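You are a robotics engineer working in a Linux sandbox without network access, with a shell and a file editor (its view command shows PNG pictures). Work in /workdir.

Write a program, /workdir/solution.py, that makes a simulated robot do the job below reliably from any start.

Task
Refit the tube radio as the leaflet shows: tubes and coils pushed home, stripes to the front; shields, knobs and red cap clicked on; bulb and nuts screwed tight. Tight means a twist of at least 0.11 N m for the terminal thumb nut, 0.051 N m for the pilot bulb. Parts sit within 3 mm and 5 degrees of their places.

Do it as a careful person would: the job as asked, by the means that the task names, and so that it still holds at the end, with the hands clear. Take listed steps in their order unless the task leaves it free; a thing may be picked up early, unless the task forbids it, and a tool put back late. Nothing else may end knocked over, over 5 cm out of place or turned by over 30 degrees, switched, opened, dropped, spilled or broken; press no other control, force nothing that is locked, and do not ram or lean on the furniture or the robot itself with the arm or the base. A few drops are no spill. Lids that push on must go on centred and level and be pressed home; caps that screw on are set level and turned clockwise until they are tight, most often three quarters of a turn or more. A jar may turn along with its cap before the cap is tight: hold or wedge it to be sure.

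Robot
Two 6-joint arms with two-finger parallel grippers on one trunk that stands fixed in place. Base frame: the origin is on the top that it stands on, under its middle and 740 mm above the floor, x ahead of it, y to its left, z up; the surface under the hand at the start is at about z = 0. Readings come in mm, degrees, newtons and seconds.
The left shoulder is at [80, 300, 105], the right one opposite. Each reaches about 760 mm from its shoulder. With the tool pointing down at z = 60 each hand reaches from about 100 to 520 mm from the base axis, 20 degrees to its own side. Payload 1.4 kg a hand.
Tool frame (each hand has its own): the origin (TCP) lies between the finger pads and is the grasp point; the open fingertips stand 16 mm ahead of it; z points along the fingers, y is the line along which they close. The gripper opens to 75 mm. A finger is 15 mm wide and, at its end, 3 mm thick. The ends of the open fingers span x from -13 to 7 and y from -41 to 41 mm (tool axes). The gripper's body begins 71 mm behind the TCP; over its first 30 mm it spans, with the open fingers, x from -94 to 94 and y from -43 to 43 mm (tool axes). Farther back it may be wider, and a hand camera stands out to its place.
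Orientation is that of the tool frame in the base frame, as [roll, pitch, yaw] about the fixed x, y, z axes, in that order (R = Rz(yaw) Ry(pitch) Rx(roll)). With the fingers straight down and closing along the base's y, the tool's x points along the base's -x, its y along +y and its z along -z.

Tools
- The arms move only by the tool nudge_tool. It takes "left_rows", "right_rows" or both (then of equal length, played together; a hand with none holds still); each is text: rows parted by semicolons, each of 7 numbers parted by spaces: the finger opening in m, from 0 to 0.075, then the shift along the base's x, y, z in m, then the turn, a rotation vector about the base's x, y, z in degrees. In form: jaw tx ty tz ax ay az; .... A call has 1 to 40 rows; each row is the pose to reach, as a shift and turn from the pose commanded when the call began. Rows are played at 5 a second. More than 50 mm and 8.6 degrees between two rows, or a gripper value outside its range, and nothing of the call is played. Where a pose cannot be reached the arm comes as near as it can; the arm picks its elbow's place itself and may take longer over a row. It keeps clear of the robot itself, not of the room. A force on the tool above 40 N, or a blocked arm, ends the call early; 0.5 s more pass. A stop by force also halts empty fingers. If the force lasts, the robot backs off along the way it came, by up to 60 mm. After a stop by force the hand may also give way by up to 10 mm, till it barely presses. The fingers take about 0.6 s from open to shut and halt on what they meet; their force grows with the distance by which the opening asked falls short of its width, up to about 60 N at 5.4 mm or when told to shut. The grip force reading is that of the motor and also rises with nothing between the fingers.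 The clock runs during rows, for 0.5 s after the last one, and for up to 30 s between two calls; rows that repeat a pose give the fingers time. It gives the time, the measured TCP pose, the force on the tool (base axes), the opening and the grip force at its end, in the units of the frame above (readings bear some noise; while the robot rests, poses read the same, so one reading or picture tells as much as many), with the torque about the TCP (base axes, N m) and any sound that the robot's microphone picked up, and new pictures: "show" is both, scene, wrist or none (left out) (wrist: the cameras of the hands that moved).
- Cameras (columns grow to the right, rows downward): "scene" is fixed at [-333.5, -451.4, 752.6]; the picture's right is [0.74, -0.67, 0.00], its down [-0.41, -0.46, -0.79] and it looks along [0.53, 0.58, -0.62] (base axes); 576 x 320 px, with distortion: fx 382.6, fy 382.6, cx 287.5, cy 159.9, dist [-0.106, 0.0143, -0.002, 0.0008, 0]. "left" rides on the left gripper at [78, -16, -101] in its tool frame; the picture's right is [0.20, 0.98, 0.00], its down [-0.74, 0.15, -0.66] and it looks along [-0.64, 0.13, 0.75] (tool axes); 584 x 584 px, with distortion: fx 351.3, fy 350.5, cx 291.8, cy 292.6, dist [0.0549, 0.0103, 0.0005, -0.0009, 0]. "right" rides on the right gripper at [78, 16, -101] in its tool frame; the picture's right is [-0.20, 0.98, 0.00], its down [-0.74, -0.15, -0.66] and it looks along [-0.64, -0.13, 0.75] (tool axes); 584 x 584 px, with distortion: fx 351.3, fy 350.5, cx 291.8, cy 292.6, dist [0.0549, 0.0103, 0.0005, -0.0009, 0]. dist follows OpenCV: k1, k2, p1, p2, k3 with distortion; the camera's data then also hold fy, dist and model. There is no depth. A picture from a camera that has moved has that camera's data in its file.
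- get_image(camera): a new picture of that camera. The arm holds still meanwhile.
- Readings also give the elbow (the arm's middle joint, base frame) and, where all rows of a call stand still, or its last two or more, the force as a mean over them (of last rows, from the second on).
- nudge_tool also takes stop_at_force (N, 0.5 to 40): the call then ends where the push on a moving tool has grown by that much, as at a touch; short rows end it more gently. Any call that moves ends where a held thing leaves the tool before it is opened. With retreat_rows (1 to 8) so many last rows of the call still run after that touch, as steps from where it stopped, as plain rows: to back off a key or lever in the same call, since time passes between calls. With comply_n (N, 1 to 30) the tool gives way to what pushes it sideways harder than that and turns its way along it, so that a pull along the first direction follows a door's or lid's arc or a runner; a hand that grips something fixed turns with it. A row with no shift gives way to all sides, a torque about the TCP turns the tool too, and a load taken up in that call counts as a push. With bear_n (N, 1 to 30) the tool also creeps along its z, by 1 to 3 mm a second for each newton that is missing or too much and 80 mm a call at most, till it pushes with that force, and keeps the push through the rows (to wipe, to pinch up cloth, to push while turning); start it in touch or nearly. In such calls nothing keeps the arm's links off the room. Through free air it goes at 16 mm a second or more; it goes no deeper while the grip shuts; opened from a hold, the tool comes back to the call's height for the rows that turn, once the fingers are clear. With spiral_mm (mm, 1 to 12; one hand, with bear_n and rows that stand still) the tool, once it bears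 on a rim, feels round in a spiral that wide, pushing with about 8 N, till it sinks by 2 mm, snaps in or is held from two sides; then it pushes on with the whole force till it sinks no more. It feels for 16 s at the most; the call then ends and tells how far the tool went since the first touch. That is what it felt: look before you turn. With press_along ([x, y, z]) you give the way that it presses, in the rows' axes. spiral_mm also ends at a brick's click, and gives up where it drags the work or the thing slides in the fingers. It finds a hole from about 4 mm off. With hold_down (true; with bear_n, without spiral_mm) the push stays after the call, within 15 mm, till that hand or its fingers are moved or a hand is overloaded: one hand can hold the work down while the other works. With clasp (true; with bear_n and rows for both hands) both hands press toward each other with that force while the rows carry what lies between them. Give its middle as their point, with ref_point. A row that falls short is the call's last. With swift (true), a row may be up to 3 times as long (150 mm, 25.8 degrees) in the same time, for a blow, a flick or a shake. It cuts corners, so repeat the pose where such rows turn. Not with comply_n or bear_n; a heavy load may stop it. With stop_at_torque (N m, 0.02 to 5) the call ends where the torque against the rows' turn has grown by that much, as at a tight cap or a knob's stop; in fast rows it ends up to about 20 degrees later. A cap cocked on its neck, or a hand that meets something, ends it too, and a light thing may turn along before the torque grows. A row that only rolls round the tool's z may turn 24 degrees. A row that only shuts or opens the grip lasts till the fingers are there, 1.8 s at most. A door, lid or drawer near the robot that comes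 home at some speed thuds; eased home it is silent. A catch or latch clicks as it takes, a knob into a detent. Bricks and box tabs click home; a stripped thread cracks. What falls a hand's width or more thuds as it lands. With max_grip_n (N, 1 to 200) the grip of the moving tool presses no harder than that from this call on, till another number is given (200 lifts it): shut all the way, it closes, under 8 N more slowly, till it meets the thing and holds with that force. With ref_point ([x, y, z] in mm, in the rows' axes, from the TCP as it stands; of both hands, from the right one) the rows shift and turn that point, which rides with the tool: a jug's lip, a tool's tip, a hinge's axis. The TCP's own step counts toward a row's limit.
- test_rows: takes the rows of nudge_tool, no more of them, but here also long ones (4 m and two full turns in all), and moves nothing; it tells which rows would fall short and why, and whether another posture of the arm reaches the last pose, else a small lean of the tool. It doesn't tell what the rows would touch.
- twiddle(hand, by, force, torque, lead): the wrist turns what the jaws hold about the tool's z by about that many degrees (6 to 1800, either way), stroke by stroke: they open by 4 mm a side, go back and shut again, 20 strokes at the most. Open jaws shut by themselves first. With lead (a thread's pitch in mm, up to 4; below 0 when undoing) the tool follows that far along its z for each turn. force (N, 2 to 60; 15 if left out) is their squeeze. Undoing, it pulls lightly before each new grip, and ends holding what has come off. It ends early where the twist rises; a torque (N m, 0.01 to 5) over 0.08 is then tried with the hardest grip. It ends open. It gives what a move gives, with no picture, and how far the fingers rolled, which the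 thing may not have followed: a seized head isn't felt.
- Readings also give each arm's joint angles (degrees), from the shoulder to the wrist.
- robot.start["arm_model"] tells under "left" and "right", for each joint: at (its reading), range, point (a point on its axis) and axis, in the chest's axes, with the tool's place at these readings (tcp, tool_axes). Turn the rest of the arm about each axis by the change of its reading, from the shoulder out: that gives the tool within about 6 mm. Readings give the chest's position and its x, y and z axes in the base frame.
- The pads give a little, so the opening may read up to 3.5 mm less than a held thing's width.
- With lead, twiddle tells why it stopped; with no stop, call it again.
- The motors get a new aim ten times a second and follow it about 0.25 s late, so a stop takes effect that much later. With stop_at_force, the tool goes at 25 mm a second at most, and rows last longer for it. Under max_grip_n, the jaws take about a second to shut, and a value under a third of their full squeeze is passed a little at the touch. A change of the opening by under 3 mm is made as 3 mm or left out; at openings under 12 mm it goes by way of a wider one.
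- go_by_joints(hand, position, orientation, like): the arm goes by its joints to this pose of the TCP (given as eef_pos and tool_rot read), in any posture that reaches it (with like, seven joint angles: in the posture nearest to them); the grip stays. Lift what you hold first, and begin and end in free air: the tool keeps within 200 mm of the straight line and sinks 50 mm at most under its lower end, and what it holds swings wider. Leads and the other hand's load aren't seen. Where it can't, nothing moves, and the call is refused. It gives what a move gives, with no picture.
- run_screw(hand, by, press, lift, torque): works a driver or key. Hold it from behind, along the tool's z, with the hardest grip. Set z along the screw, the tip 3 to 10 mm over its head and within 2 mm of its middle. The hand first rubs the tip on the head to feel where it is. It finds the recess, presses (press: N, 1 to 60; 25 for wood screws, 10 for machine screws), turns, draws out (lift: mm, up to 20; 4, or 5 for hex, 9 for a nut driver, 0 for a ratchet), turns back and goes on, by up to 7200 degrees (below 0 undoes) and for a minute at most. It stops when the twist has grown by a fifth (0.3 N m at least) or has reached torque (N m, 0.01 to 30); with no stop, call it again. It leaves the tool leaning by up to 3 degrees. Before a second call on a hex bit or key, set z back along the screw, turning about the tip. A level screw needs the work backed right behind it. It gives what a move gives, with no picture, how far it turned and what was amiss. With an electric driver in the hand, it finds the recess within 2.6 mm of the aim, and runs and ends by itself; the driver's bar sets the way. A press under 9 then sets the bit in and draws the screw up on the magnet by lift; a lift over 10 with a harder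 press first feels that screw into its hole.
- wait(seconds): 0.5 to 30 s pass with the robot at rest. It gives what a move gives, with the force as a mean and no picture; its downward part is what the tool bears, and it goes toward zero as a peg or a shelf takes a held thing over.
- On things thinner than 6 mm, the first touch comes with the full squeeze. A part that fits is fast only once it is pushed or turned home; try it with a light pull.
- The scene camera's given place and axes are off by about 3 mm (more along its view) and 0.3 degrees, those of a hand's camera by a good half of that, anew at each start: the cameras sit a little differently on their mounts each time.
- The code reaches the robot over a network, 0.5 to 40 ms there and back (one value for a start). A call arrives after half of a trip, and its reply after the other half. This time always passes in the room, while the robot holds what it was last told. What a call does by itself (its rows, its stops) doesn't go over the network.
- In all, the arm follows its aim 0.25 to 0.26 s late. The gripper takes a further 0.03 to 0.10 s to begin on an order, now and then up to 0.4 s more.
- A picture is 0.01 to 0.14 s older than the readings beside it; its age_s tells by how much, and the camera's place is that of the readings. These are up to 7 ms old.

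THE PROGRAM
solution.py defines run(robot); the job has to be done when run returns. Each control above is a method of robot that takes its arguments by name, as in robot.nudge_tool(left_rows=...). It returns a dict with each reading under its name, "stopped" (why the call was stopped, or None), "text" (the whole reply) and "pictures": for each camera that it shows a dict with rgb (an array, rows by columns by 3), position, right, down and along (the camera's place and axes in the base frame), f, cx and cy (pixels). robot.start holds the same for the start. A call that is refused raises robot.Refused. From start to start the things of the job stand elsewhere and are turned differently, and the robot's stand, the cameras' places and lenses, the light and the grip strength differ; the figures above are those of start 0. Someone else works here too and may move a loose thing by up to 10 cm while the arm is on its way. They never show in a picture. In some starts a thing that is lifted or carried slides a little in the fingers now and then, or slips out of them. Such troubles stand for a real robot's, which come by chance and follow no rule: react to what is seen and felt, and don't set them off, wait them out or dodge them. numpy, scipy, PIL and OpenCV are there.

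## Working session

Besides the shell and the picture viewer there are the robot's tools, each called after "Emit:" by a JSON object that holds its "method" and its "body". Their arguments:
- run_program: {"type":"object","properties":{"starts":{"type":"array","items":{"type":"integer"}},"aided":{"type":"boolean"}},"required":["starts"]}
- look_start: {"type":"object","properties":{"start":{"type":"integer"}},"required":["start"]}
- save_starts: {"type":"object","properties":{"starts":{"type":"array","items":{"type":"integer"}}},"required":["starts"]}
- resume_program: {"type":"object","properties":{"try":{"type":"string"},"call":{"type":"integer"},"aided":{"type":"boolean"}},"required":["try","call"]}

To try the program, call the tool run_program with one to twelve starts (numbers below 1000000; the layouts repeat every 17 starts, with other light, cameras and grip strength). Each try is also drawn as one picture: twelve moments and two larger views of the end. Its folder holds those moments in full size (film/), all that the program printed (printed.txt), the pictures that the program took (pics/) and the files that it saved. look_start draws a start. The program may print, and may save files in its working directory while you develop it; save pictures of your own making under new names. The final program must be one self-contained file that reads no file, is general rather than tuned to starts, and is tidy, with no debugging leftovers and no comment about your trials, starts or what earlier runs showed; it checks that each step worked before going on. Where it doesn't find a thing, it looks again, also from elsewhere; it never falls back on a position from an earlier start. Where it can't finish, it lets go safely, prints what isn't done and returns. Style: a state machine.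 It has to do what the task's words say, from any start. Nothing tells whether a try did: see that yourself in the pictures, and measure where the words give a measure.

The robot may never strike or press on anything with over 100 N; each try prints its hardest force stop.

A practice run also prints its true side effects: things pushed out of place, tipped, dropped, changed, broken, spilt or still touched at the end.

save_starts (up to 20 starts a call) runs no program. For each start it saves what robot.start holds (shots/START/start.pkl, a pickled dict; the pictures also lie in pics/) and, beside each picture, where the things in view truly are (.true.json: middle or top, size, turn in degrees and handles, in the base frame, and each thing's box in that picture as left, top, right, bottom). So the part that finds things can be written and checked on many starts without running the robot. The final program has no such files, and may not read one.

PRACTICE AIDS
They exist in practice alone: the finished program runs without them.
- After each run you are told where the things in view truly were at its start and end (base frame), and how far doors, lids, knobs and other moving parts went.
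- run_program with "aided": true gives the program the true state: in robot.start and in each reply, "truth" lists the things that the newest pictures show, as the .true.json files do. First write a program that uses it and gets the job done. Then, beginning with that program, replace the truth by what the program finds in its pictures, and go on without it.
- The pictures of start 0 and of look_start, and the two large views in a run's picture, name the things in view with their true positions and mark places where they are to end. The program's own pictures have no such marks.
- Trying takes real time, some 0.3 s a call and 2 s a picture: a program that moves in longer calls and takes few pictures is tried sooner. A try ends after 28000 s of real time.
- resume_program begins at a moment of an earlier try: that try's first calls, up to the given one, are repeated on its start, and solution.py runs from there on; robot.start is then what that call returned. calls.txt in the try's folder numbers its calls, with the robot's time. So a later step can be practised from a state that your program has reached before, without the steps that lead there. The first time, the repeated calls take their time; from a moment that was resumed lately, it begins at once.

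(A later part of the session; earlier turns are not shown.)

Emit:
{"method": "run_program", "body": {"starts": [86,91,93,97,99,101,104,100,92,95], "aided": true}}

```text
start 86: the program ran to its end; ended at 2261 s after 2677 calls; force stops 0; side effects: none; picture: runs/033_start86/film.png
truly, at the start (base frame, mm): terminal thumb nut middle [542.0, 453.0, 7.0], turned 67.0 degrees; pilot bulb middle [235.0, -122.0, 8.0], turned 73.0 degrees; red bulb cap middle [344.0, -388.0, 14.0], turned 7.0 degrees; large knob middle [422.0, 15.0, 10.0], turned -144.0 degrees; red coil middle [359.0, -177.0, 41.0], turned -91.0 degrees; yellow coil middle [480.0, -286.0, 17.0], turned -89.0 degrees; blue coil middle [360.0, -117.0, 41.0], turned -91.0 degrees; slim tube middle [279.0, 474.0, 50.0], turned -97.0 degrees; slim tube middle [270.0, 405.0, 50.0], turned -97.0 degrees; tube shield middle [99.0, -10.0, 20.0], turned 110.0 degrees; tube shield middle [104.0, 129.0, 20.0], turned -37.0 degrees; power tube middle [352.0, 501.0, 62.0], turned -97.0 degrees; power tube middle [336.0, 362.0, 62.0], turned -97.0 degrees; rectifier tube middle [344.0, 431.0, 63.0], turned -97.0 degrees; tube holder middle [309.0, 435.0, 10.0], turned -97.0 degrees; coil holder middle [359.0, -202.0, 10.0], turned -91.0 degrees
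truly, at the end (base frame, mm): terminal thumb nut middle [207.0, 262.0, 63.0], turned 157.0 degrees; terminal thumb nut middle [207.0, 212.0, 63.0], turned -97.0 degrees; large knob middle [207.0, 86.0, 63.0], turned -125.0 degrees; small knob middle [207.0, 152.0, 63.0], turned 134.0 degrees; red coil middle [273.0, 250.0, 71.0], turned -91.0 degrees; yellow coil middle [273.0, 110.0, 71.0], turned -91.0 degrees; slim tube middle [273.0, 180.0, 80.0], turned -90.0 degrees; tube shield middle [273.0, 180.0, 91.0], turned -132.0 degrees; tube shield middle [273.0, 40.0, 91.0], turned 129.0 degrees; power tube middle [341.0, 240.0, 92.0], turned -90.0 degrees; power tube middle [342.0, 165.0, 92.0], turned -90.0 degrees; rectifier tube middle [341.0, 85.0, 93.0], turned -90.0 degrees; tube holder middle [309.0, 435.0, 10.0], turned -97.0 degrees; coil holder middle [359.0, -202.0, 10.0], turned -91.0 degrees
The radio is refitted.

start 91: the program ran to its end; ended at 2142 s after 2519 calls; force stops 0; side effects: none; picture: runs/033_start91/film.png
truly, at the start (base frame, mm): terminal thumb nut middle [125.0, -2.0, 7.0], turned 57.0 degrees; terminal thumb nut middle [105.0, -86.0, 7.0], turned -3.0 degrees; red bulb cap middle [313.0, -588.0, 14.0], turned 89.0 degrees; small knob middle [262.0, -463.0, 10.0], turned -3.0 degrees; small knob middle [596.0, -543.0, 10.0], turned -163.0 degrees; red coil middle [415.0, -550.0, 41.0], turned -90.0 degrees; yellow coil middle [415.0, -610.0, 41.0], turned -90.0 degrees; blue coil middle [415.0, -490.0, 41.0], turned -90.0 degrees; slim tube middle [339.0, 130.0, 50.0], turned -84.0 degrees; slim tube middle [347.0, 61.0, 50.0], turned -84.0 degrees; tube shield middle [149.0, -736.0, 20.0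], turned 153.0 degrees; tube shield middle [373.0, -789.0, 20.0], turned 68.0 degrees; power tube middle [405.0, 173.0, 62.0], turned -84.0 degrees; power tube middle [420.0, 33.0, 62.0], turned -84.0 degrees; rectifier tube middle [413.0, 103.0, 63.0], turned -84.0 degrees; tube holder middle [378.0, 99.0, 10.0], turned -84.0 degrees
truly, at the end (base frame, mm): terminal thumb nut middle [257.0, -138.0, 63.0], turned 137.0 degrees; terminal thumb nut middle [257.0, -88.0, 63.0], turned 26.0 degrees; red bulb cap middle [257.0, -388.0, 70.0], turned -155.0 degrees; small knob middle [257.0, -328.0, 63.0], turned 137.0 degrees; large knob middle [257.0, -264.0, 63.0], turned -91.0 degrees; small knob middle [257.0, -198.0, 63.0], turned -64.0 degrees; red coil middle [323.0, -100.0, 71.0], turned -91.0 degrees; yellow coil middle [323.0, -240.0, 71.0], turned -90.0 degrees; blue coil middle [323.0, -380.0, 71.0], turned -91.0 degrees; tube shield middle [323.0, -310.0, 91.0], turned -128.0 degrees; tube shield middle [323.0, -170.0, 91.0], turned 164.0 degrees; power tube middle [392.0, -110.0, 92.0], turned -90.0 degrees; power tube middle [391.0, -185.0, 92.0], turned -90.0 degrees; rectifier tube middle [392.0, -264.0, 94.0], turned -90.0 degrees; radio chassis middle [325.0, -240.0, 53.0], turned -90.0 degrees; coil holder middle [415.0, -575.0, 10.0], turned -90.0 degrees
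The radio is refitted.

start 93: the program ran to its end; ended at 2049 s after 2406 calls; force stops 0; side effects: none; picture: runs/033_start93/film.png
truly, at the start (base frame, mm): terminal thumb nut middle [478.0, 248.0, 7.0], turned 165.0 degrees; terminal thumb nut middle [515.0, 435.0, 7.0], turned -120.0 degrees; pilot bulb middle [228.0, -333.0, 8.0], turned 147.0 degrees; small knob middle [426.0, -227.0, 10.0], turned 178.0 degrees; large knob middle [293.0, -412.0, 10.0], turned -77.0 degrees; small knob middle [498.0, -224.0, 10.0], turned 19.0 degrees; yellow coil middle [340.0, -217.0, 41.0], turned -74.0 degrees; blue coil middle [307.0, -102.0, 41.0], turned -74.0 degrees; slim tube middle [310.0, 513.0, 50.0], turned -95.0 degrees; slim tube middle [304.0, 443.0, 50.0], turned -95.0 degrees; tube shield middle [121.0, -133.0, 20.0], turned 17.0 degrees; tube shield middle [475.0, -102.0, 20.0], turned 86.0 degrees; power tube middle [383.0, 541.0, 62.0], turned -95.0 degrees; power tube middle [370.0, 402.0, 62.0], turned -95.0 degrees; rectifier tube middle [377.0, 471.0, 63.0], turned -95.0 degrees; tube holder middle [342.0, 475.0, 10.0], turned -95.0 degrees
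truly, at the end (base frame, mm): terminal thumb nut middle [257.0, 312.0, 63.0], turned 96.0 degrees; red bulb cap middle [257.0, 12.0, 70.0], turned 120.0 degrees; red coil middle [323.0, 300.0, 71.0], turned -91.0 degrees; tube shield middle [323.0, 230.0, 91.0], turned -119.0 degrees; power tube middle [392.0, 290.0, 92.0], turned -90.0 degrees; power tube middle [391.0, 215.0, 92.0], turned -90.0 degrees; rectifier tube middle [392.0, 135.0, 93.0], turned -90.0 degrees; tube holder middle [342.0, 475.0, 10.0], turned -95.0 degrees; coil holder middle [330.0, -184.0, 10.0], turned -74.0 degrees; radio chassis middle [325.0, 160.0, 53.0], turned -90.0 degrees
The radio is refitted.

start 97: the program ran to its end; ended at 2749 s after 3122 calls; force stops 0; side effects: none; picture: runs/033_start97/film.png
truly, at the start (base frame, mm): terminal thumb nut middle [488.0, 247.0, 7.0], turned -123.0 degrees; terminal thumb nut middle [558.0, 480.0, 7.0], turned 75.0 degrees; pilot bulb middle [365.0, -319.0, 8.0], turned -27.0 degrees; red bulb cap middle [254.0, -21.0, 14.0], turned 51.0 degrees; small knob middle [127.0, 12.0, 10.0], turned -129.0 degrees; large knob middle [168.0, -105.0, 10.0], turned 84.0 degrees; small knob middle [324.0, -171.0, 10.0], turned 23.0 degrees; red coil middle [411.0, -132.0, 41.0], turned -88.0 degrees; yellow coil middle [412.0, -192.0, 41.0], turned -88.0 degrees; blue coil middle [409.0, -72.0, 41.0], turned -88.0 degrees; slim tube middle [189.0, 587.0, 50.0], turned -61.0 degrees; slim tube middle [223.0, 526.0, 50.0], turned -61.0 degrees; tube shield middle [504.0, -165.0, 20.0], turned 2.0 degrees; tube shield middle [532.0, -56.0, 20.0], turned -43.0 degrees; power tube middle [232.0, 652.0, 62.0], turned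 -61.0 degrees; power tube middle [301.0, 530.0, 62.0], turned -61.0 degrees
truly, at the end (base frame, mm): terminal thumb nut middle [257.0, 362.0, 63.0], turned 172.0 degrees; terminal thumb nut middle [257.0, 312.0, 63.0], turned -26.0 degrees; red bulb cap middle [257.0, 62.0, 70.0], turned 171.0 degrees; small knob middle [257.0, 122.0, 63.0], turned 171.0 degrees; large knob middle [257.0, 186.0, 63.0], turned 84.0 degrees; small knob middle [257.0, 252.0, 63.0], turned -7.0 degrees; red coil middle [323.0, 350.0, 71.0], turned -90.0 degrees; yellow coil middle [323.0, 210.0, 71.0], turned -90.0 degrees; blue coil middle [323.0, 70.0, 71.0], turned -89.0 degrees; tube shield middle [323.0, 140.0, 91.0], turned -101.0 degrees; tube shield middle [323.0, 280.0, 91.0], turned -141.0 degrees; power tube middle [392.0, 340.0, 92.0], turned -90.0 degrees; power tube middle [391.0, 265.0, 92.0], turned -90.0 degrees; rectifier tube middle [391.0, 185.0, 93.0], turned -90.0 degrees; tube holder middle [236.0, 574.0, 10.0], turned -61.0 degrees; coil holder middle [411.0, -157.0, 10.0], turned -88.0 degrees
Looking from elsewhere, as there is no free way for the arm.
The tube shield is not where it was.
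Looking from elsewhere, as there is no free way for the arm.
The tube shield is not where it was.
Looking from elsewhere, as there is no free way for the arm.
The tube shield is not where it was.
The radio is refitted.

start 99: the program ran to its end; ended at 2118 s after 2561 calls; force stops 0; side effects: none; picture: runs/033_start99/film.png
truly, at the start (base frame, mm): terminal thumb nut middle [102.0, 166.0, 7.0], turned 92.0 degrees; terminal thumb nut middle [249.0, 615.0, 7.0], turned 79.0 degrees; pilot bulb middle [124.0, -202.0, 8.0], turned -69.0 degrees; red bulb cap middle [232.0, -142.0, 14.0], turned 83.0 degrees; small knob middle [173.0, -165.0, 10.0], turned 8.0 degrees; large knob middle [471.0, -276.0, 10.0], turned 127.0 degrees; red coil middle [365.0, -200.0, 41.0], turned -90.0 degrees; yellow coil middle [365.0, -260.0, 41.0], turned -90.0 degrees; blue coil middle [358.0, -88.0, 17.0], turned 85.0 degrees; slim tube middle [259.0, 455.0, 50.0], turned -81.0 degrees; slim tube middle [270.0, 386.0, 50.0], turned -81.0 degrees; tube shield middle [255.0, -309.0, 20.0], turned -168.0 degrees; tube shield middle [383.0, -390.0, 20.0], turned -95.0 degrees; power tube middle [323.0, 501.0, 62.0], turned -81.0 degrees; power tube middle [345.0, 363.0, 62.0], turned -81.0 degrees; rectifier tube middle [334.0, 432.0, 63.0], turned -81.0 degrees
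truly, at the end (base frame, mm): terminal thumb nut middle [207.0, 262.0, 63.0], turned 143.0 degrees; terminal thumb nut middle [207.0, 212.0, 63.0], turned 48.0 degrees; small knob middle [207.0, 22.0, 63.0], turned 8.0 degrees; large knob middle [207.0, 86.0, 63.0], turned 136.0 degrees; small knob middle [207.0, 152.0, 63.0], turned 22.0 degrees; red coil middle [273.0, 250.0, 71.0], turned -90.0 degrees; yellow coil middle [273.0, 110.0, 71.0], turned -91.0 degrees; blue coil middle [273.0, -30.0, 71.0], turned -91.0 degrees; slim tube middle [273.0, 180.0, 80.0], turned -90.0 degrees; tube shield middle [273.0, 40.0, 91.0], turned -174.0 degrees; tube shield middle [273.0, 180.0, 91.0], turned -131.0 degrees; power tube middle [341.0, 240.0, 92.0], turned -90.0 degrees; power tube middle [341.0, 165.0, 92.0], turned -90.0 degrees; rectifier tube middle [342.0, 85.0, 93.0], turned -90.0 degrees; tube holder middle [299.0, 426.0, 10.0], turned -81.0 degrees; coil holder middle [365.0, -225.0, 10.0], turned -90.0 degrees
The radio is refitted.

start 101: the program ran to its end; ended at 2245 s after 2668 calls; force stops 0; side effects: none; picture: runs/033_start101/film.png
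truly, at the start (base frame, mm): terminal thumb nut middle [491.0, 299.0, 7.0], turned -99.0 degrees; pilot bulb middle [514.0, -173.0, 8.0], turned 23.0 degrees; red bulb cap middle [481.0, 213.0, 14.0], turned 18.0 degrees; small knob middle [175.0, 74.0, 10.0], turned 83.0 degrees; large knob middle [189.0, -211.0, 10.0], turned 136.0 degrees; small knob middle [562.0, 31.0, 10.0], turned -45.0 degrees; red coil middle [381.0, -62.0, 41.0], turned -82.0 degrees; yellow coil middle [389.0, -121.0, 41.0], turned -82.0 degrees; blue coil middle [373.0, -2.0, 41.0], turned -82.0 degrees; slim tube middle [282.0, 640.0, 50.0], turned -83.0 degrees; slim tube middle [291.0, 570.0, 50.0], turned -83.0 degrees; tube shield middle [69.0, 120.0, 20.0], turned 158.0 degrees; tube shield middle [229.0, 15.0, 20.0], turned 172.0 degrees; power tube middle [348.0, 683.0, 62.0], turned -83.0 degrees; power tube middle [364.0, 544.0, 62.0], turned -83.0 degrees; radio chassis middle [325.0, 260.0, 53.0], turned -90.0 degrees
truly, at the end (base frame, mm): terminal thumb nut middle [257.0, 362.0, 63.0], turned -178.0 degrees; terminal thumb nut middle [257.0, 412.0, 63.0], turned 142.0 degrees; red bulb cap middle [257.0, 112.0, 70.0], turned -174.0 degrees; small knob middle [257.0, 172.0, 63.0], turned -137.0 degrees; large knob middle [257.0, 236.0, 63.0], turned 166.0 degrees; small knob middle [257.0, 302.0, 63.0], turned -5.0 degrees; red coil middle [323.0, 400.0, 71.0], turned -90.0 degrees; yellow coil middle [323.0, 260.0, 71.0], turned -91.0 degrees; blue coil middle [323.0, 120.0, 71.0], turned -90.0 degrees; tube shield middle [323.0, 190.0, 91.0], turned -169.0 degrees; tube shield middle [323.0, 330.0, 91.0], turned 163.0 degrees; power tube middle [391.0, 390.0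, 92.0], turned -90.0 degrees; power tube middle [391.0, 315.0, 92.0], turned -90.0 degrees; rectifier tube middle [392.0, 235.0, 93.0], turned -90.0 degrees; tube holder middle [321.0, 609.0, 10.0], turned -83.0 degrees; radio chassis middle [325.0, 260.0, 53.0], turned -90.0 degrees
The tube shield is not where it was.
The tube shield is not where it was.
The tube shield is not where it was.
The radio is refitted.

start 104: the program ran to its end; ended at 2309 s after 2670 calls; force stops 0; side effects: none; picture: runs/033_start104/film.png
truly, at the start (base frame, mm): terminal thumb nut middle [477.0, 236.0, 7.0], turned 56.0 degrees; terminal thumb nut middle [389.0, 397.0, 7.0], turned 157.0 degrees; pilot bulb middle [238.0, -128.0, 8.0], turned 66.0 degrees; red bulb cap middle [211.0, -249.0, 14.0], turned -78.0 degrees; small knob middle [486.0, -13.0, 10.0], turned -76.0 degrees; large knob middle [165.0, 292.0, 10.0], turned 95.0 degrees; small knob middle [450.0, -372.0, 10.0], turned -17.0 degrees; red coil middle [415.0, -150.0, 41.0], turned -90.0 degrees; yellow coil middle [492.0, -253.0, 17.0], turned -90.0 degrees; slim tube middle [242.0, 449.0, 50.0], turned -79.0 degrees; tube shield middle [303.0, -204.0, 20.0], turned -55.0 degrees; tube shield middle [331.0, -97.0, 20.0], turned 133.0 degrees; power tube middle [290.0, 565.0, 62.0], turned -79.0 degrees; power tube middle [317.0, 428.0, 62.0], turned -79.0 degrees; rectifier tube middle [304.0, 496.0, 63.0], turned -79.0 degrees; coil holder middle [415.0, -175.0, 10.0], turned -90.0 degrees
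truly, at the end (base frame, mm): terminal thumb nut middle [257.0, 312.0, 63.0], turned -22.0 degrees; terminal thumb nut middle [257.0, 262.0, 63.0], turned 137.0 degrees; red bulb cap middle [257.0, 12.0, 70.0], turned -120.0 degrees; small knob middle [257.0, 72.0, 63.0], turned -126.0 degrees; large knob middle [257.0, 136.0, 63.0], turned -116.0 degrees; small knob middle [257.0, 202.0, 63.0], turned 54.0 degrees; red coil middle [323.0, 300.0, 71.0], turned -91.0 degrees; yellow coil middle [323.0, 160.0, 71.0], turned -89.0 degrees; blue coil middle [323.0, 20.0, 71.0], turned -91.0 degrees; tube shield middle [323.0, 90.0, 91.0], turned 178.0 degrees; tube shield middle [323.0, 230.0, 91.0], turned -174.0 degrees; power tube middle [391.0, 290.0, 92.0], turned -90.0 degrees; power tube middle [392.0, 215.0, 92.0], turned -90.0 degrees; rectifier tube middle [391.0, 135.0, 93.0], turned -90.0 degrees; tube holder middle [269.0, 490.0, 10.0], turned -79.0 degrees; coil holder middle [415.0, -175.0, 10.0], turned -90.0 degrees
PICK: the pilot bulb does not show under the hand.
The pilot bulb is not where it was.
The radio is refitted.

start 100: the program ran to its end; ended at 2246 s after 2616 calls; force stops 0; side effects: none; picture: runs/033_start100/film.png
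truly, at the start (base frame, mm): terminal thumb nut middle [529.0, 705.0, 7.0], turned -143.0 degrees; terminal thumb nut middle [244.0, 552.0, 7.0], turned 165.0 degrees; pilot bulb middle [196.0, 47.0, 8.0], turned -169.0 degrees; small knob middle [276.0, -55.0, 10.0], turned -170.0 degrees; small knob middle [129.0, 45.0, 10.0], turned -42.0 degrees; yellow coil middle [409.0, -297.0, 17.0], turned 83.0 degrees; slim tube middle [379.0, 567.0, 50.0], turned -87.0 degrees; slim tube middle [383.0, 497.0, 50.0], turned -87.0 degrees; tube shield middle [115.0, -71.0, 20.0], turned 129.0 degrees; tube shield middle [271.0, -244.0, 20.0], turned 67.0 degrees; power tube middle [448.0, 605.0, 62.0], turned -87.0 degrees; power tube middle [454.0, 465.0, 62.0], turned -87.0 degrees; rectifier tube middle [451.0, 535.0, 63.0], turned -87.0 degrees; coil holder middle [415.0, -125.0, 10.0], turned -90.0 degrees; speaker middle [630.0, -350.0, 80.0], turned -102.0 degrees; tube holder middle [416.0, 534.0, 10.0], turned -87.0 degrees
truly, at the end (base frame, mm): terminal thumb nut middle [257.0, 312.0, 63.0], turned -156.0 degrees; terminal thumb nut middle [257.0, 362.0, 63.0], turned 175.0 degrees; red coil middle [323.0, 350.0, 71.0], turned -91.0 degrees; yellow coil middle [323.0, 210.0, 71.0], turned -89.0 degrees; tube shield middle [323.0, 280.0, 91.0], turned -15.0 degrees; power tube middle [392.0, 340.0, 92.0], turned -90.0 degrees; power tube middle [392.0, 265.0, 92.0], turned -90.0 degrees; rectifier tube middle [392.0, 185.0, 94.0], turned -90.0 degrees; tube holder middle [416.0, 534.0, 10.0], turned -87.0 degrees; coil holder middle [415.0, -125.0, 10.0], turned -90.0 degrees; radio chassis middle [325.0, 210.0, 53.0], turned -90.0 degrees; speaker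 middle [630.0, -350.0, 80.0], turned -102.0 degrees
Looking from elsewhere, as there is no free way for the arm.
Looking from elsewhere, as there is no free way for the arm.
The radio is refitted.

start 92: the program ran to its end; ended at 1626 s after 1840 calls; force stops 0; side effects: none; picture: runs/033_start92/film.png
truly, at the start (base frame, mm): terminal thumb nut middle [228.0, 301.0, 7.0], turned 7.0 degrees; terminal thumb nut middle [147.0, 119.0, 7.0], turned -71.0 degrees; pilot bulb middle [346.0, -472.0, 8.0], turned -62.0 degrees; red bulb cap middle [475.0, -138.0, 14.0], turned 12.0 degrees; small knob middle [290.0, -473.0, 10.0], turned -33.0 degrees; large knob middle [171.0, -376.0, 10.0], turned 62.0 degrees; small knob middle [315.0, -557.0, 10.0], turned 170.0 degrees; red coil middle [465.0, -349.0, 41.0], turned -103.0 degrees; yellow coil middle [452.0, -408.0, 41.0], turned -103.0 degrees; blue coil middle [479.0, -291.0, 41.0], turned -103.0 degrees; slim tube middle [302.0, 311.0, 50.0], turned -91.0 degrees; tube shield middle [168.0, -503.0, 20.0], turned 128.0 degrees; tube shield middle [144.0, -123.0, 20.0], turned 79.0 degrees; power tube middle [373.0, 346.0, 62.0], turned -91.0 degrees; power tube middle [371.0, 206.0, 62.0], turned -91.0 degrees; rectifier tube middle [372.0, 276.0, 63.0], turned -91.0 degrees
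truly, at the end (base frame, mm): red bulb cap middle [257.0, -188.0, 70.0], turned -125.0 degrees; small knob middle [257.0, -128.0, 63.0], turned -33.0 degrees; large knob middle [257.0, -64.0, 63.0], turned -168.0 degrees; small knob middle [257.0, 2.0, 63.0], turned 169.0 degrees; red coil middle [323.0, 100.0, 71.0], turned -90.0 degrees; yellow coil middle [323.0, -40.0, 71.0], turned -90.0 degrees; blue coil middle [323.0, -180.0, 71.0], turned -90.0 degrees; slim tube middle [302.0, 311.0, 50.0], turned -91.0 degrees; slim tube middle [301.0, 241.0, 50.0], turned -91.0 degrees; tube shield middle [168.0, -503.0, 20.0], turned 128.0 degrees; tube shield middle [144.0, -123.0, 20.0], turned 79.0 degrees; power tube middle [373.0, 346.0, 62.0], turned -91.0 degrees; rectifier tube middle [372.0, 276.0, 63.0], turned -91.0 degrees; tube holder middle [337.0, 276.0, 10.0], turned -91.0 degrees; coil holder middle [460.0, -374.0, 10.0], turned -103.0 degrees
FASTEN: the pose is out of reach.
RECOVER: the pose is out of reach.
RECOVER: the pose is out of reach.
RECOVER: the pose is out of reach.
RECOVER: the pose is out of reach.
RECOVER: the pose is out of reach.
RECOVER: the pose is out of reach.
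RECOVER: the pose is out of reach.
RECOVER: the pose is out of reach.
RECOVER: the pose is out of reach.
RECOVER: the pose is out of reach.
Not done: red coil, slim tube, slim tube, tube shield, tube shield, rectifier tube, power tube, power tube.

start 95: the program ran to its end; ended at 2565 s after 3002 calls; force stops 1, the hardest at 40 N; side effects: none; picture: runs/033_start95/film.png
truly, at the start (base frame, mm): terminal thumb nut middle [474.0, 351.0, 7.0], turned 115.0 degrees; terminal thumb nut middle [128.0, 181.0, 7.0], turned -151.0 degrees; red bulb cap middle [283.0, -293.0, 14.0], turned -145.0 degrees; small knob middle [208.0, -279.0, 10.0], turned 2.0 degrees; large knob middle [126.0, -219.0, 10.0], turned -19.0 degrees; small knob middle [475.0, -70.0, 10.0], turned 108.0 degrees; red coil middle [406.0, -187.0, 41.0], turned -89.0 degrees; yellow coil middle [408.0, -247.0, 41.0], turned -89.0 degrees; blue coil middle [405.0, -127.0, 41.0], turned -89.0 degrees; slim tube middle [275.0, 494.0, 50.0], turned -56.0 degrees; slim tube middle [315.0, 436.0, 50.0], turned -56.0 degrees; tube shield middle [135.0, -26.0, 20.0], turned -125.0 degrees; tube shield middle [286.0, -204.0, 20.0], turned 5.0 degrees; power tube middle [313.0, 562.0, 62.0], turned -56.0 degrees; power tube middle [392.0, 446.0, 62.0], turned -56.0 degrees; rectifier tube middle [353.0, 504.0, 63.0], turned -56.0 degrees
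truly, at the end (base frame, mm): terminal thumb nut middle [257.0, 262.0, 63.0], turned 55.0 degrees; terminal thumb nut middle [257.0, 212.0, 63.0], turned -130.0 degrees; red bulb cap middle [257.0, -38.0, 70.0], turned -111.0 degrees; small knob middle [257.0, 22.0, 63.0], turned 33.0 degrees; large knob middle [257.0, 86.0, 63.0], turned 140.0 degrees; small knob middle [257.0, 152.0, 63.0], turned 98.0 degrees; red coil middle [323.0, 250.0, 71.0], turned -91.0 degrees; yellow coil middle [323.0, 110.0, 71.0], turned -90.0 degrees; blue coil middle [323.0, -30.0, 71.0], turned -91.0 degrees; tube shield middle [323.0, 180.0, 91.0], turned -80.0 degrees; tube shield middle [323.0, 40.0, 91.0], turned -149.0 degrees; power tube middle [391.0, 240.0, 92.0], turned -90.0 degrees; power tube middle [391.0, 165.0, 92.0], turned -90.0 degrees; rectifier tube middle [392.0, 85.0, 93.0], turned -90.0 degrees; tube holder middle [324.0, 485.0, 10.0], turned -56.0 degrees; coil holder middle [407.0, -212.0, 10.0], turned -89.0 degrees
FASTEN: stopped in row 5 (left hand): the force on the tool passed its limit at 40 N (the readings are from after the stop); the commanded pose is now the measured one.
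INSERT: the tube shield does not go into its place.
INSERT: the tube shield does not go into its place.
The radio is refitted.
```

```bash
cd /workdir; cat src/60_arm.py; cd runs/033_start92; grep -n "TROUBLE" log.txt | head -3; grep -n -B25 -m1 "TROUBLE" log.txt | cut -c1-260
```

```text
# -------------------------------------------------------------------------------------- arms

class Trouble(Exception):
    """A step did not work out."""


class NoWay(Trouble):
    """An arm has no free way to its goal, and has not moved."""


def eased(count):
    """Shares of a move, row by row, for a move of so many rows at full speed."""
    speeds = np.r_[0.35, 0.7, np.ones(max(0, int(np.ceil(count - 2.3)))), 0.75, 0.4, 0.1, 0]
    speeds = speeds if count > 1 else np.array([0.6, 0.4])
    return np.cumsum(speeds) / speeds.sum()


def line(start, end, speed):
    """The rows of a straight move at about so many mm a second."""
    twist = twist_between(start, end)
    count = int(max(length(twist[:3]) * 5 / speed, length(twist[3:]) / 4)) + 2
    return [twisted(start, twist * np.sin(angle) ** 2) for angle in np.linspace(0, np.pi / 2, count + 1)[1:]]


class Arm:
    """Moves one hand in true coordinates and keeps track of the pose that was commanded."""
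    BACKLASH = 0.11
    RAISED = np.array([-20.0, -4, -8, 0])  # shoulder, elbow, wrist and lean, clear of the table
    DETOURS = np.pad([(-7, 0), (0, -10), (-15, 0), (-5, -20), (-28, 3), (-12, -32)], ((0, 0), (1, 3)))

    def __init__(self, robot, hand):
        self.robot, self.hand = robot, hand
        self.side = np.sign(SHOULDER[hand][1])
        self.swing, self.heard = 0.0, ''
        self.note(robot.start)
        self.aim, self.aim_weight, self.jaw = self.read_pose, 10, min(self.width, 75.0)
        camera = camera_pose(robot.start['pictures'][hand])
        self.model = Calibration(hand, inverse(self.read_pose) @ camera)
        self.trim, self.gains = np.zeros(3), np.ones(3)
        self.load, self.parked = np.zeros((0, 4)), self.raised(self.joints)

    def note(self, reply):
        def reading(name):
            return np.array(reply[f'{self.hand}_{name}'])
        self.reply = reply
        self.heard += reply.get('heard') or ''
        axes = Rotation.from_euler('xyz', reading('tool_rot'), degrees=True).as_matrix()
        self.read_pose = pose(reading('eef_pos'), axes)
        self.force, self.torque = reading('ft_force'), reading('ft_torque')
        self.width = float(reading('width'))
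        self.joints = backward(self.hand, self.read_pose)
        self.joints[0] += np.clip(self.swing - self.joints[0], -self.BACKLASH, self.BACKLASH)
        self.swing = self.joints[0]

    @property
    def tool(self):
        return self.model.tool(self.joints)

    # What the arm would touch.

    def spheres(self, joints, hand):
        tool, links = self.model.links(joints)
        limbs = [moved_spheres(links[i], spheres) for i, spheres in LINK_SPHERES.items()]
        return np.concatenate([moved_spheres(tool, hand), *limbs], -2)

    def leeway(self, joints, hand):
        """About how much nearer to itself the robot would let the hand come."""
        tool, origins, frames = chain(self.hand, joints)
        spheres = moved_spheres(tool, hand)
        local = (spheres[..., :3] - origins[1][..., None, :]) @ frames[1]
        share = np.clip(local[..., 2:] / LINKS[1, 2], 0, 1)
        upper = length(local - share * LINKS[1] - (1 - share) * (17, 0, 0))
        upper -= hand[:, 3] + np.where(hand[:, 0] > 60, 32, 45)
        return np.minimum(clearance(spheres, keep_out(self.hand)), upper.min(-1))

    def room(self, joints, blocks, jaw, load=np.zeros((0, 4))):
        """Clearance from the blocks, leeway toward the robot, and height over the table."""
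        hand = hand_spheres(self.hand, round(jaw))
        spheres = self.spheres(joints, np.r_[hand, load])
        height = (spheres[..., 2] - spheres[..., 3]).min(-1)
        return np.stack([clearance(spheres, blocks), self.leeway(joints, hand), height], -1)

    def blocks(self):
        """The room that the arm takes when it is parked."""
        limbs = self.spheres(self.parked, self.load)
        return [Block(self.model.tool(self.parked), (-100, -62, -215), (102, 62, 16)),
                *(column(pose(sphere[:3]), sphere[3], -sphere[3], sphere[3]) for sphere in limbs)]

    def raised(self, joints):
        return np.r_[joints[0], self.RAISED, joints[5]]

    def route(self, goal, blocks):
        """A short way through the air to the goal, as joint waypoints."""
        if joint_room(goal) < -1:
            raise NoWay('the pose is out of reach')
        ends = np.array([self.joints, goal])
        jaw = self.width if len(self.load) else max(self.jaw, self.width)
        rooms = self.room(ends, blocks, jaw, self.load) - (2, 6, 2)
        tips = forward(self.hand, ends)[:, :3, 3]

        def free(joints):
            away = length(forward(self.hand, joints)[:, None, :3, 3] - tips)
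            wanted = np.min(rooms + away[..., None] * (0.1, 0.1, 0.2), 1)
            return np.all(self.room(joints, blocks, jaw, self.load) >= np.minimum(wanted, (16, 12, 52)), -1)

        @lru_cache(None)
        def passable(a, b):
            count = 3 + int(np.max(np.abs(nodes[a] - nodes[b]) / [2, 2, 2, 3, 3, 6]))
            return free(np.linspace(nodes[a], nodes[b], count)).all()

        scatter = np.random.default_rng(0).normal((0, -12, -5, 0, 0, 0), (10, 14, 16, 20, 12, 15), (120, 6))
        nodes = np.r_[ends, [self.raised(end) for end in ends],
                      (np.r_[self.DETOURS, scatter][:, None] + ends).reshape(-1, 6)]
        nodes[2:] = np.clip(nodes[2:], JOINT_LOW + 2, JOINT_HIGH - 2)
        nodes = nodes[free(nodes)][:60]
        costs = np.max(np.abs(nodes[:, None] - nodes) * [1, 1.5, 1.5, 1, 1, 0.6], -1)
        costs += length(nodes[:, None] - nodes) / 4 + 10
        refusals = 0
        while refusals < 6:
            before = dijkstra(costs, indices=0, return_predecessors=True)[1]
            if before[1] < 0:
                break
            way = [1]
            while way[0]:
                way.insert(0, before[way[0]])
            blocked = next((leg for leg in zip(way, way[1:]) if not passable(*leg)), None)
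            if blocked is None:
                leg = self.refused_leg(nodes[way])
                if leg is None:
                    return nodes[way[1:]]
                blocked, refusals = (way[leg], way[leg + 1]), refusals + 1
            costs[blocked] = np.inf
        raise NoWay('there is no free way for the arm')

    def refused_leg(self, waypoints):
        """The first leg of a way on which the robot says that it would fall short."""
        count = 40 // (len(waypoints) - 1)
        path = np.concatenate([np.linspace(a, b, count + 1)[1:] for a, b in zip(waypoints, waypoints[1:])])
        short = self.falls_short(forward(self.hand, path)) & (np.abs(path - self.joints).max(1) > 3)
        return np.argmax(short) // count if short.any() else None

    def falls_short(self, aims, jaw=None):
        """Which of these commanded poses the robot says it would not reach."""
        text = self.robot.test_rows(**self.rows(aims, jaw))['text']
        rows = ''.join(re.findall(r'fall short: row ([\d, ]+)', text))
        return np.isin(np.arange(len(aims)) + 1, [int(row) for row in re.findall(r'\d+', rows)])

    def would_refuse(self, aims, jaw):
        """The same for commanded poses that the arm would come to through the air."""
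        first = backward(self.hand, aims[0])
        way = [self.joints, self.raised(self.joints), self.raised(first), first]
        path = np.concatenate([np.linspace(a, b, 10)[1:] for a, b in zip(way, way[1:])])
        return self.falls_short([*forward(self.hand, path), *aims], jaw)[len(path):]

    # Moves.

    def rows(self, aims, jaw=None):
        rows = twist_between(self.aim, np.array(aims)) / [1000, 1000, 1000, 1, 1, 1]
        for before, turn in zip(rows[:, 3:], rows[1:, 3:]):
            turn -= 360 * unit(turn) * (length(turn - before) > 180)
        text = ';'.join(' '.join(f'{v:.5f}' for v in ((jaw or self.jaw) / 1000, *row)) for row in rows)
        return {self.hand + '_rows': text}

    def send(self, aims, **options):
        """Play commanded poses as far as they are in reach; gives the reason if the robot stopped."""
        for first in range(0, len(aims), 40):
            batch = aims[first:first + 40]
            reached = len(np.trim_zeros(~self.falls_short(batch), 'b'))
            played = batch[:reached] or [self.aim]
            self.note(self.robot.nudge_tool(**self.rows(played), **options))
            self.aim = played[-1]
            if self.reply['stopped'] or 'out of reach' in self.reply['text']:
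                self.aim, self.aim_weight = self.read_pose, 0
                return self.reply['stopped'] or ''
            if reached < len(batch):
                break
        return ''

    def play(self, aims, **options):
        reason = self.send(aims, **options)
        if reason:
            raise Trouble(reason)

    def hang_free(self):
        """A stop leaves the commanded pose in doubt; readings in free air tell it again."""
        self.aim_weight += 1
        self.aim = twisted(self.aim, twist_between(self.aim, self.read_pose) / self.aim_weight)

    def travel(self, goal, blocks):
        """Go through free air to these joint angles."""
        limits = (40, 8.4) if len(self.load) else (50, 13)
        aims, here = [], backward(self.hand, self.aim)
        for end in self.route(goal, blocks):
            path = np.linspace(here, end, 40)
            poses = forward(self.hand, path)
            steps = length(twist_between(poses[:-1], poses[1:]).reshape(-1, 2, 3))
            rows = np.r_[0, np.cumsum(np.max(steps / limits, -1) + 1e-9)]
            shares = np.interp(eased(rows[-1]), rows / rows[-1], np.linspace(0, 1, 40))
            aims += list(forward(self.hand, here + np.outer(shares, end - here)))
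            here = end
        self.trim = np.zeros(3)
        self.play(aims, swift=not len(self.load))
        self.hang_free()
        if length((self.aim - aims[-1])[:3, 3]) > 25:
            raise Trouble('the arm fell short of its goal')

    def aim_for(self, tool, force=(0, 0, 0), point=None):
        """The command under which the soft arm stands at this pose and exerts this force."""
        joints = self.model.joints(shifted(tool, self.trim))
        if not np.isfinite(joints).all():
            raise Trouble('the pose is out of reach')
        point = tool[:3, 3] if point is None else point
        return forward(self.hand, joints + joint_torques(self.hand, joints, force, point) / STIFFNESS)

    def glide(self, tool, speed=60, force=(0, 0, 0), point=None):
        self.play(line(self.aim, self.aim_for(tool, force, point), speed))

    def settle(self, tool, point=(0, 0, 0), within=0.7, tries=6):
        """Come down on a pose the same way till the lag of a point on the hand is trimmed out."""
        run_up = ring(3, 13, self.joints[0] + 90)
        for attempt in range(tries):
            above, aim = self.aim_for(shifted(tool, run_up)), self.aim_for(tool)
            way = line(self.aim, above, 90) + [above] + line(above, aim, 30)
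            self.play(line(self.aim, aim, 30) if self.falls_short(way[:40]).any() else way)
            miss = placed(tool, point) - placed(self.tool, point)
            if length(miss * [1, 1, 0.3]) < within:
                break
            self.trim = np.clip(self.trim + miss / (1 + attempt / 3), (-10, -10, -5), (10, 10, 16))
        return miss

    def set_jaw(self, opening, **options):
        self.jaw = float(np.clip(opening, 0, 75))
        self.send([self.aim] * 2, **options)

    # Looking.

    def look(self):
        self.send([self.aim], show='wrist')
        return View(self.reply['pictures'][self.hand], self.model, self.joints, self.width, self.gains)

    def outlooks(self, target, distances, ray=(0, -0.28, 1)):
        """Joint angles that put the target on a ray of the camera, and the camera's places."""
        pitch, lean, roll = np.mgrid[-66:11:11, -48:49:12, -108:109:18].reshape(3, -1)
        swing = rot(2, heading(target - SHOULDER[self.hand]))
        axes = swing @ rot(1, pitch) @ rot(0, lean) @ rot(2, roll) @ FINGERS_DOWN
        seen = placed(self.model.mount(), np.outer(distances, unit(np.array(ray, float))))
        tools = np.concatenate([pose(target - axes @ point, axes) for point in seen])
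        joints = self.model.joints(tools)
        good = joint_room(joints) > 1
        return joints[good], (tools[good] @ self.model.mount())[:, :3, 3]
421:TROUBLE fasten red coil Trouble('the pose is out of reach')
423:TROUBLE recover red coil Trouble('the pose is out of reach')
425:TROUBLE recover red coil Trouble('the pose is out of reach')
396-  meas 175 [-0. 0.1 0. -0.3 0. -0.5] 0.45/88 T[-1.6 -0.7 2.8] y-89/-89 t4/1 
397-  plate [-0.6 0.4 0.1 -0. 0. 0.]
398-  line [-0. -0.1 -0.7] trim [0.8 1.1 4.4] 1555
399-   push 5 [-1.7 -0.3 10.9 -0.9 0.7] [-4.1 -7.7 -0.2] 
400-   push 8 [-1.7 -0.6 10.3 -0.8 0.6] [-2. -1.4 6.1] 
401-   push 11 [-2.1 -0.9 9.7 -0.9 0.7] [-4.4 -7.4 6.9] 
402-   push 14 [-2.7 -1. 9.5 -0.9 0.9] [-0.7 -0.2 12.5] 
403-   push 3 [-1.4 -0.4 11.2 -0.5 0.4] [-2.3 -4.4 -0.6] 
404-   push 1 [-1.3 -0.3 11.5 -0.6 0.4] [-2.7 -4.2 -2.] 
405-  touched [-1.6 -0.6 2.4]
406-  meas 176 [-0.4 0.1 0.6 0.2 -1.1 0.1] 0.54/104 T[0.1 -0.5 0.5] y-90/-90 t4/1 
407-  plate [-0.4 0. -0.2 -0. 0.1 0.]
408-  line [-0.3 1. -0.6] trim [1.3 1. 3.4] 1581
409-  feel 2 1 [2.8 0.8 10.4]
410-   push 5 [2.2 0.5 6.8 -0.7 0.3] [2.4 3.7 5.] 
411- FASTEN  1590.3 real 1956 cpu 103
412-   push 8 [1.7 0.4 5.4 -0.5 0.2] [0.1 1.5 6.5] 
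413-   push 12 [1.3 -0.4 3.8 -0.6 0.3] [-2.3 -2.6 8.1] 
414-   push 16 [0.7 -0.8 2.6 -0.7 0.3] [-0.3 2.4 14.9] 
415-   push 20 [0.2 -1.8 0.8 -0.9 0.4] [-0.8 0. 17.7] 
416-   push 24 [-1.8 -3.2 -3.1 -1.6 0.6] [-2. -2. 20.9] 
417-  heard snap
418-   push 28 [-4.5 -5.5 -8.5 -2. 1.2] [-2.5 -2.5 23.8] snap
419-   push 3 [-0.8 -1.7 -1.3 -0.5 -0.2] [-4.8 -5.7 1.9] snap
420-   push 1 [-1.8 -1.6 -0. -0.8 0.2] [2.6 5.9 3.] snap
421:TROUBLE fasten red coil Trouble('the pose is out of reach')
```

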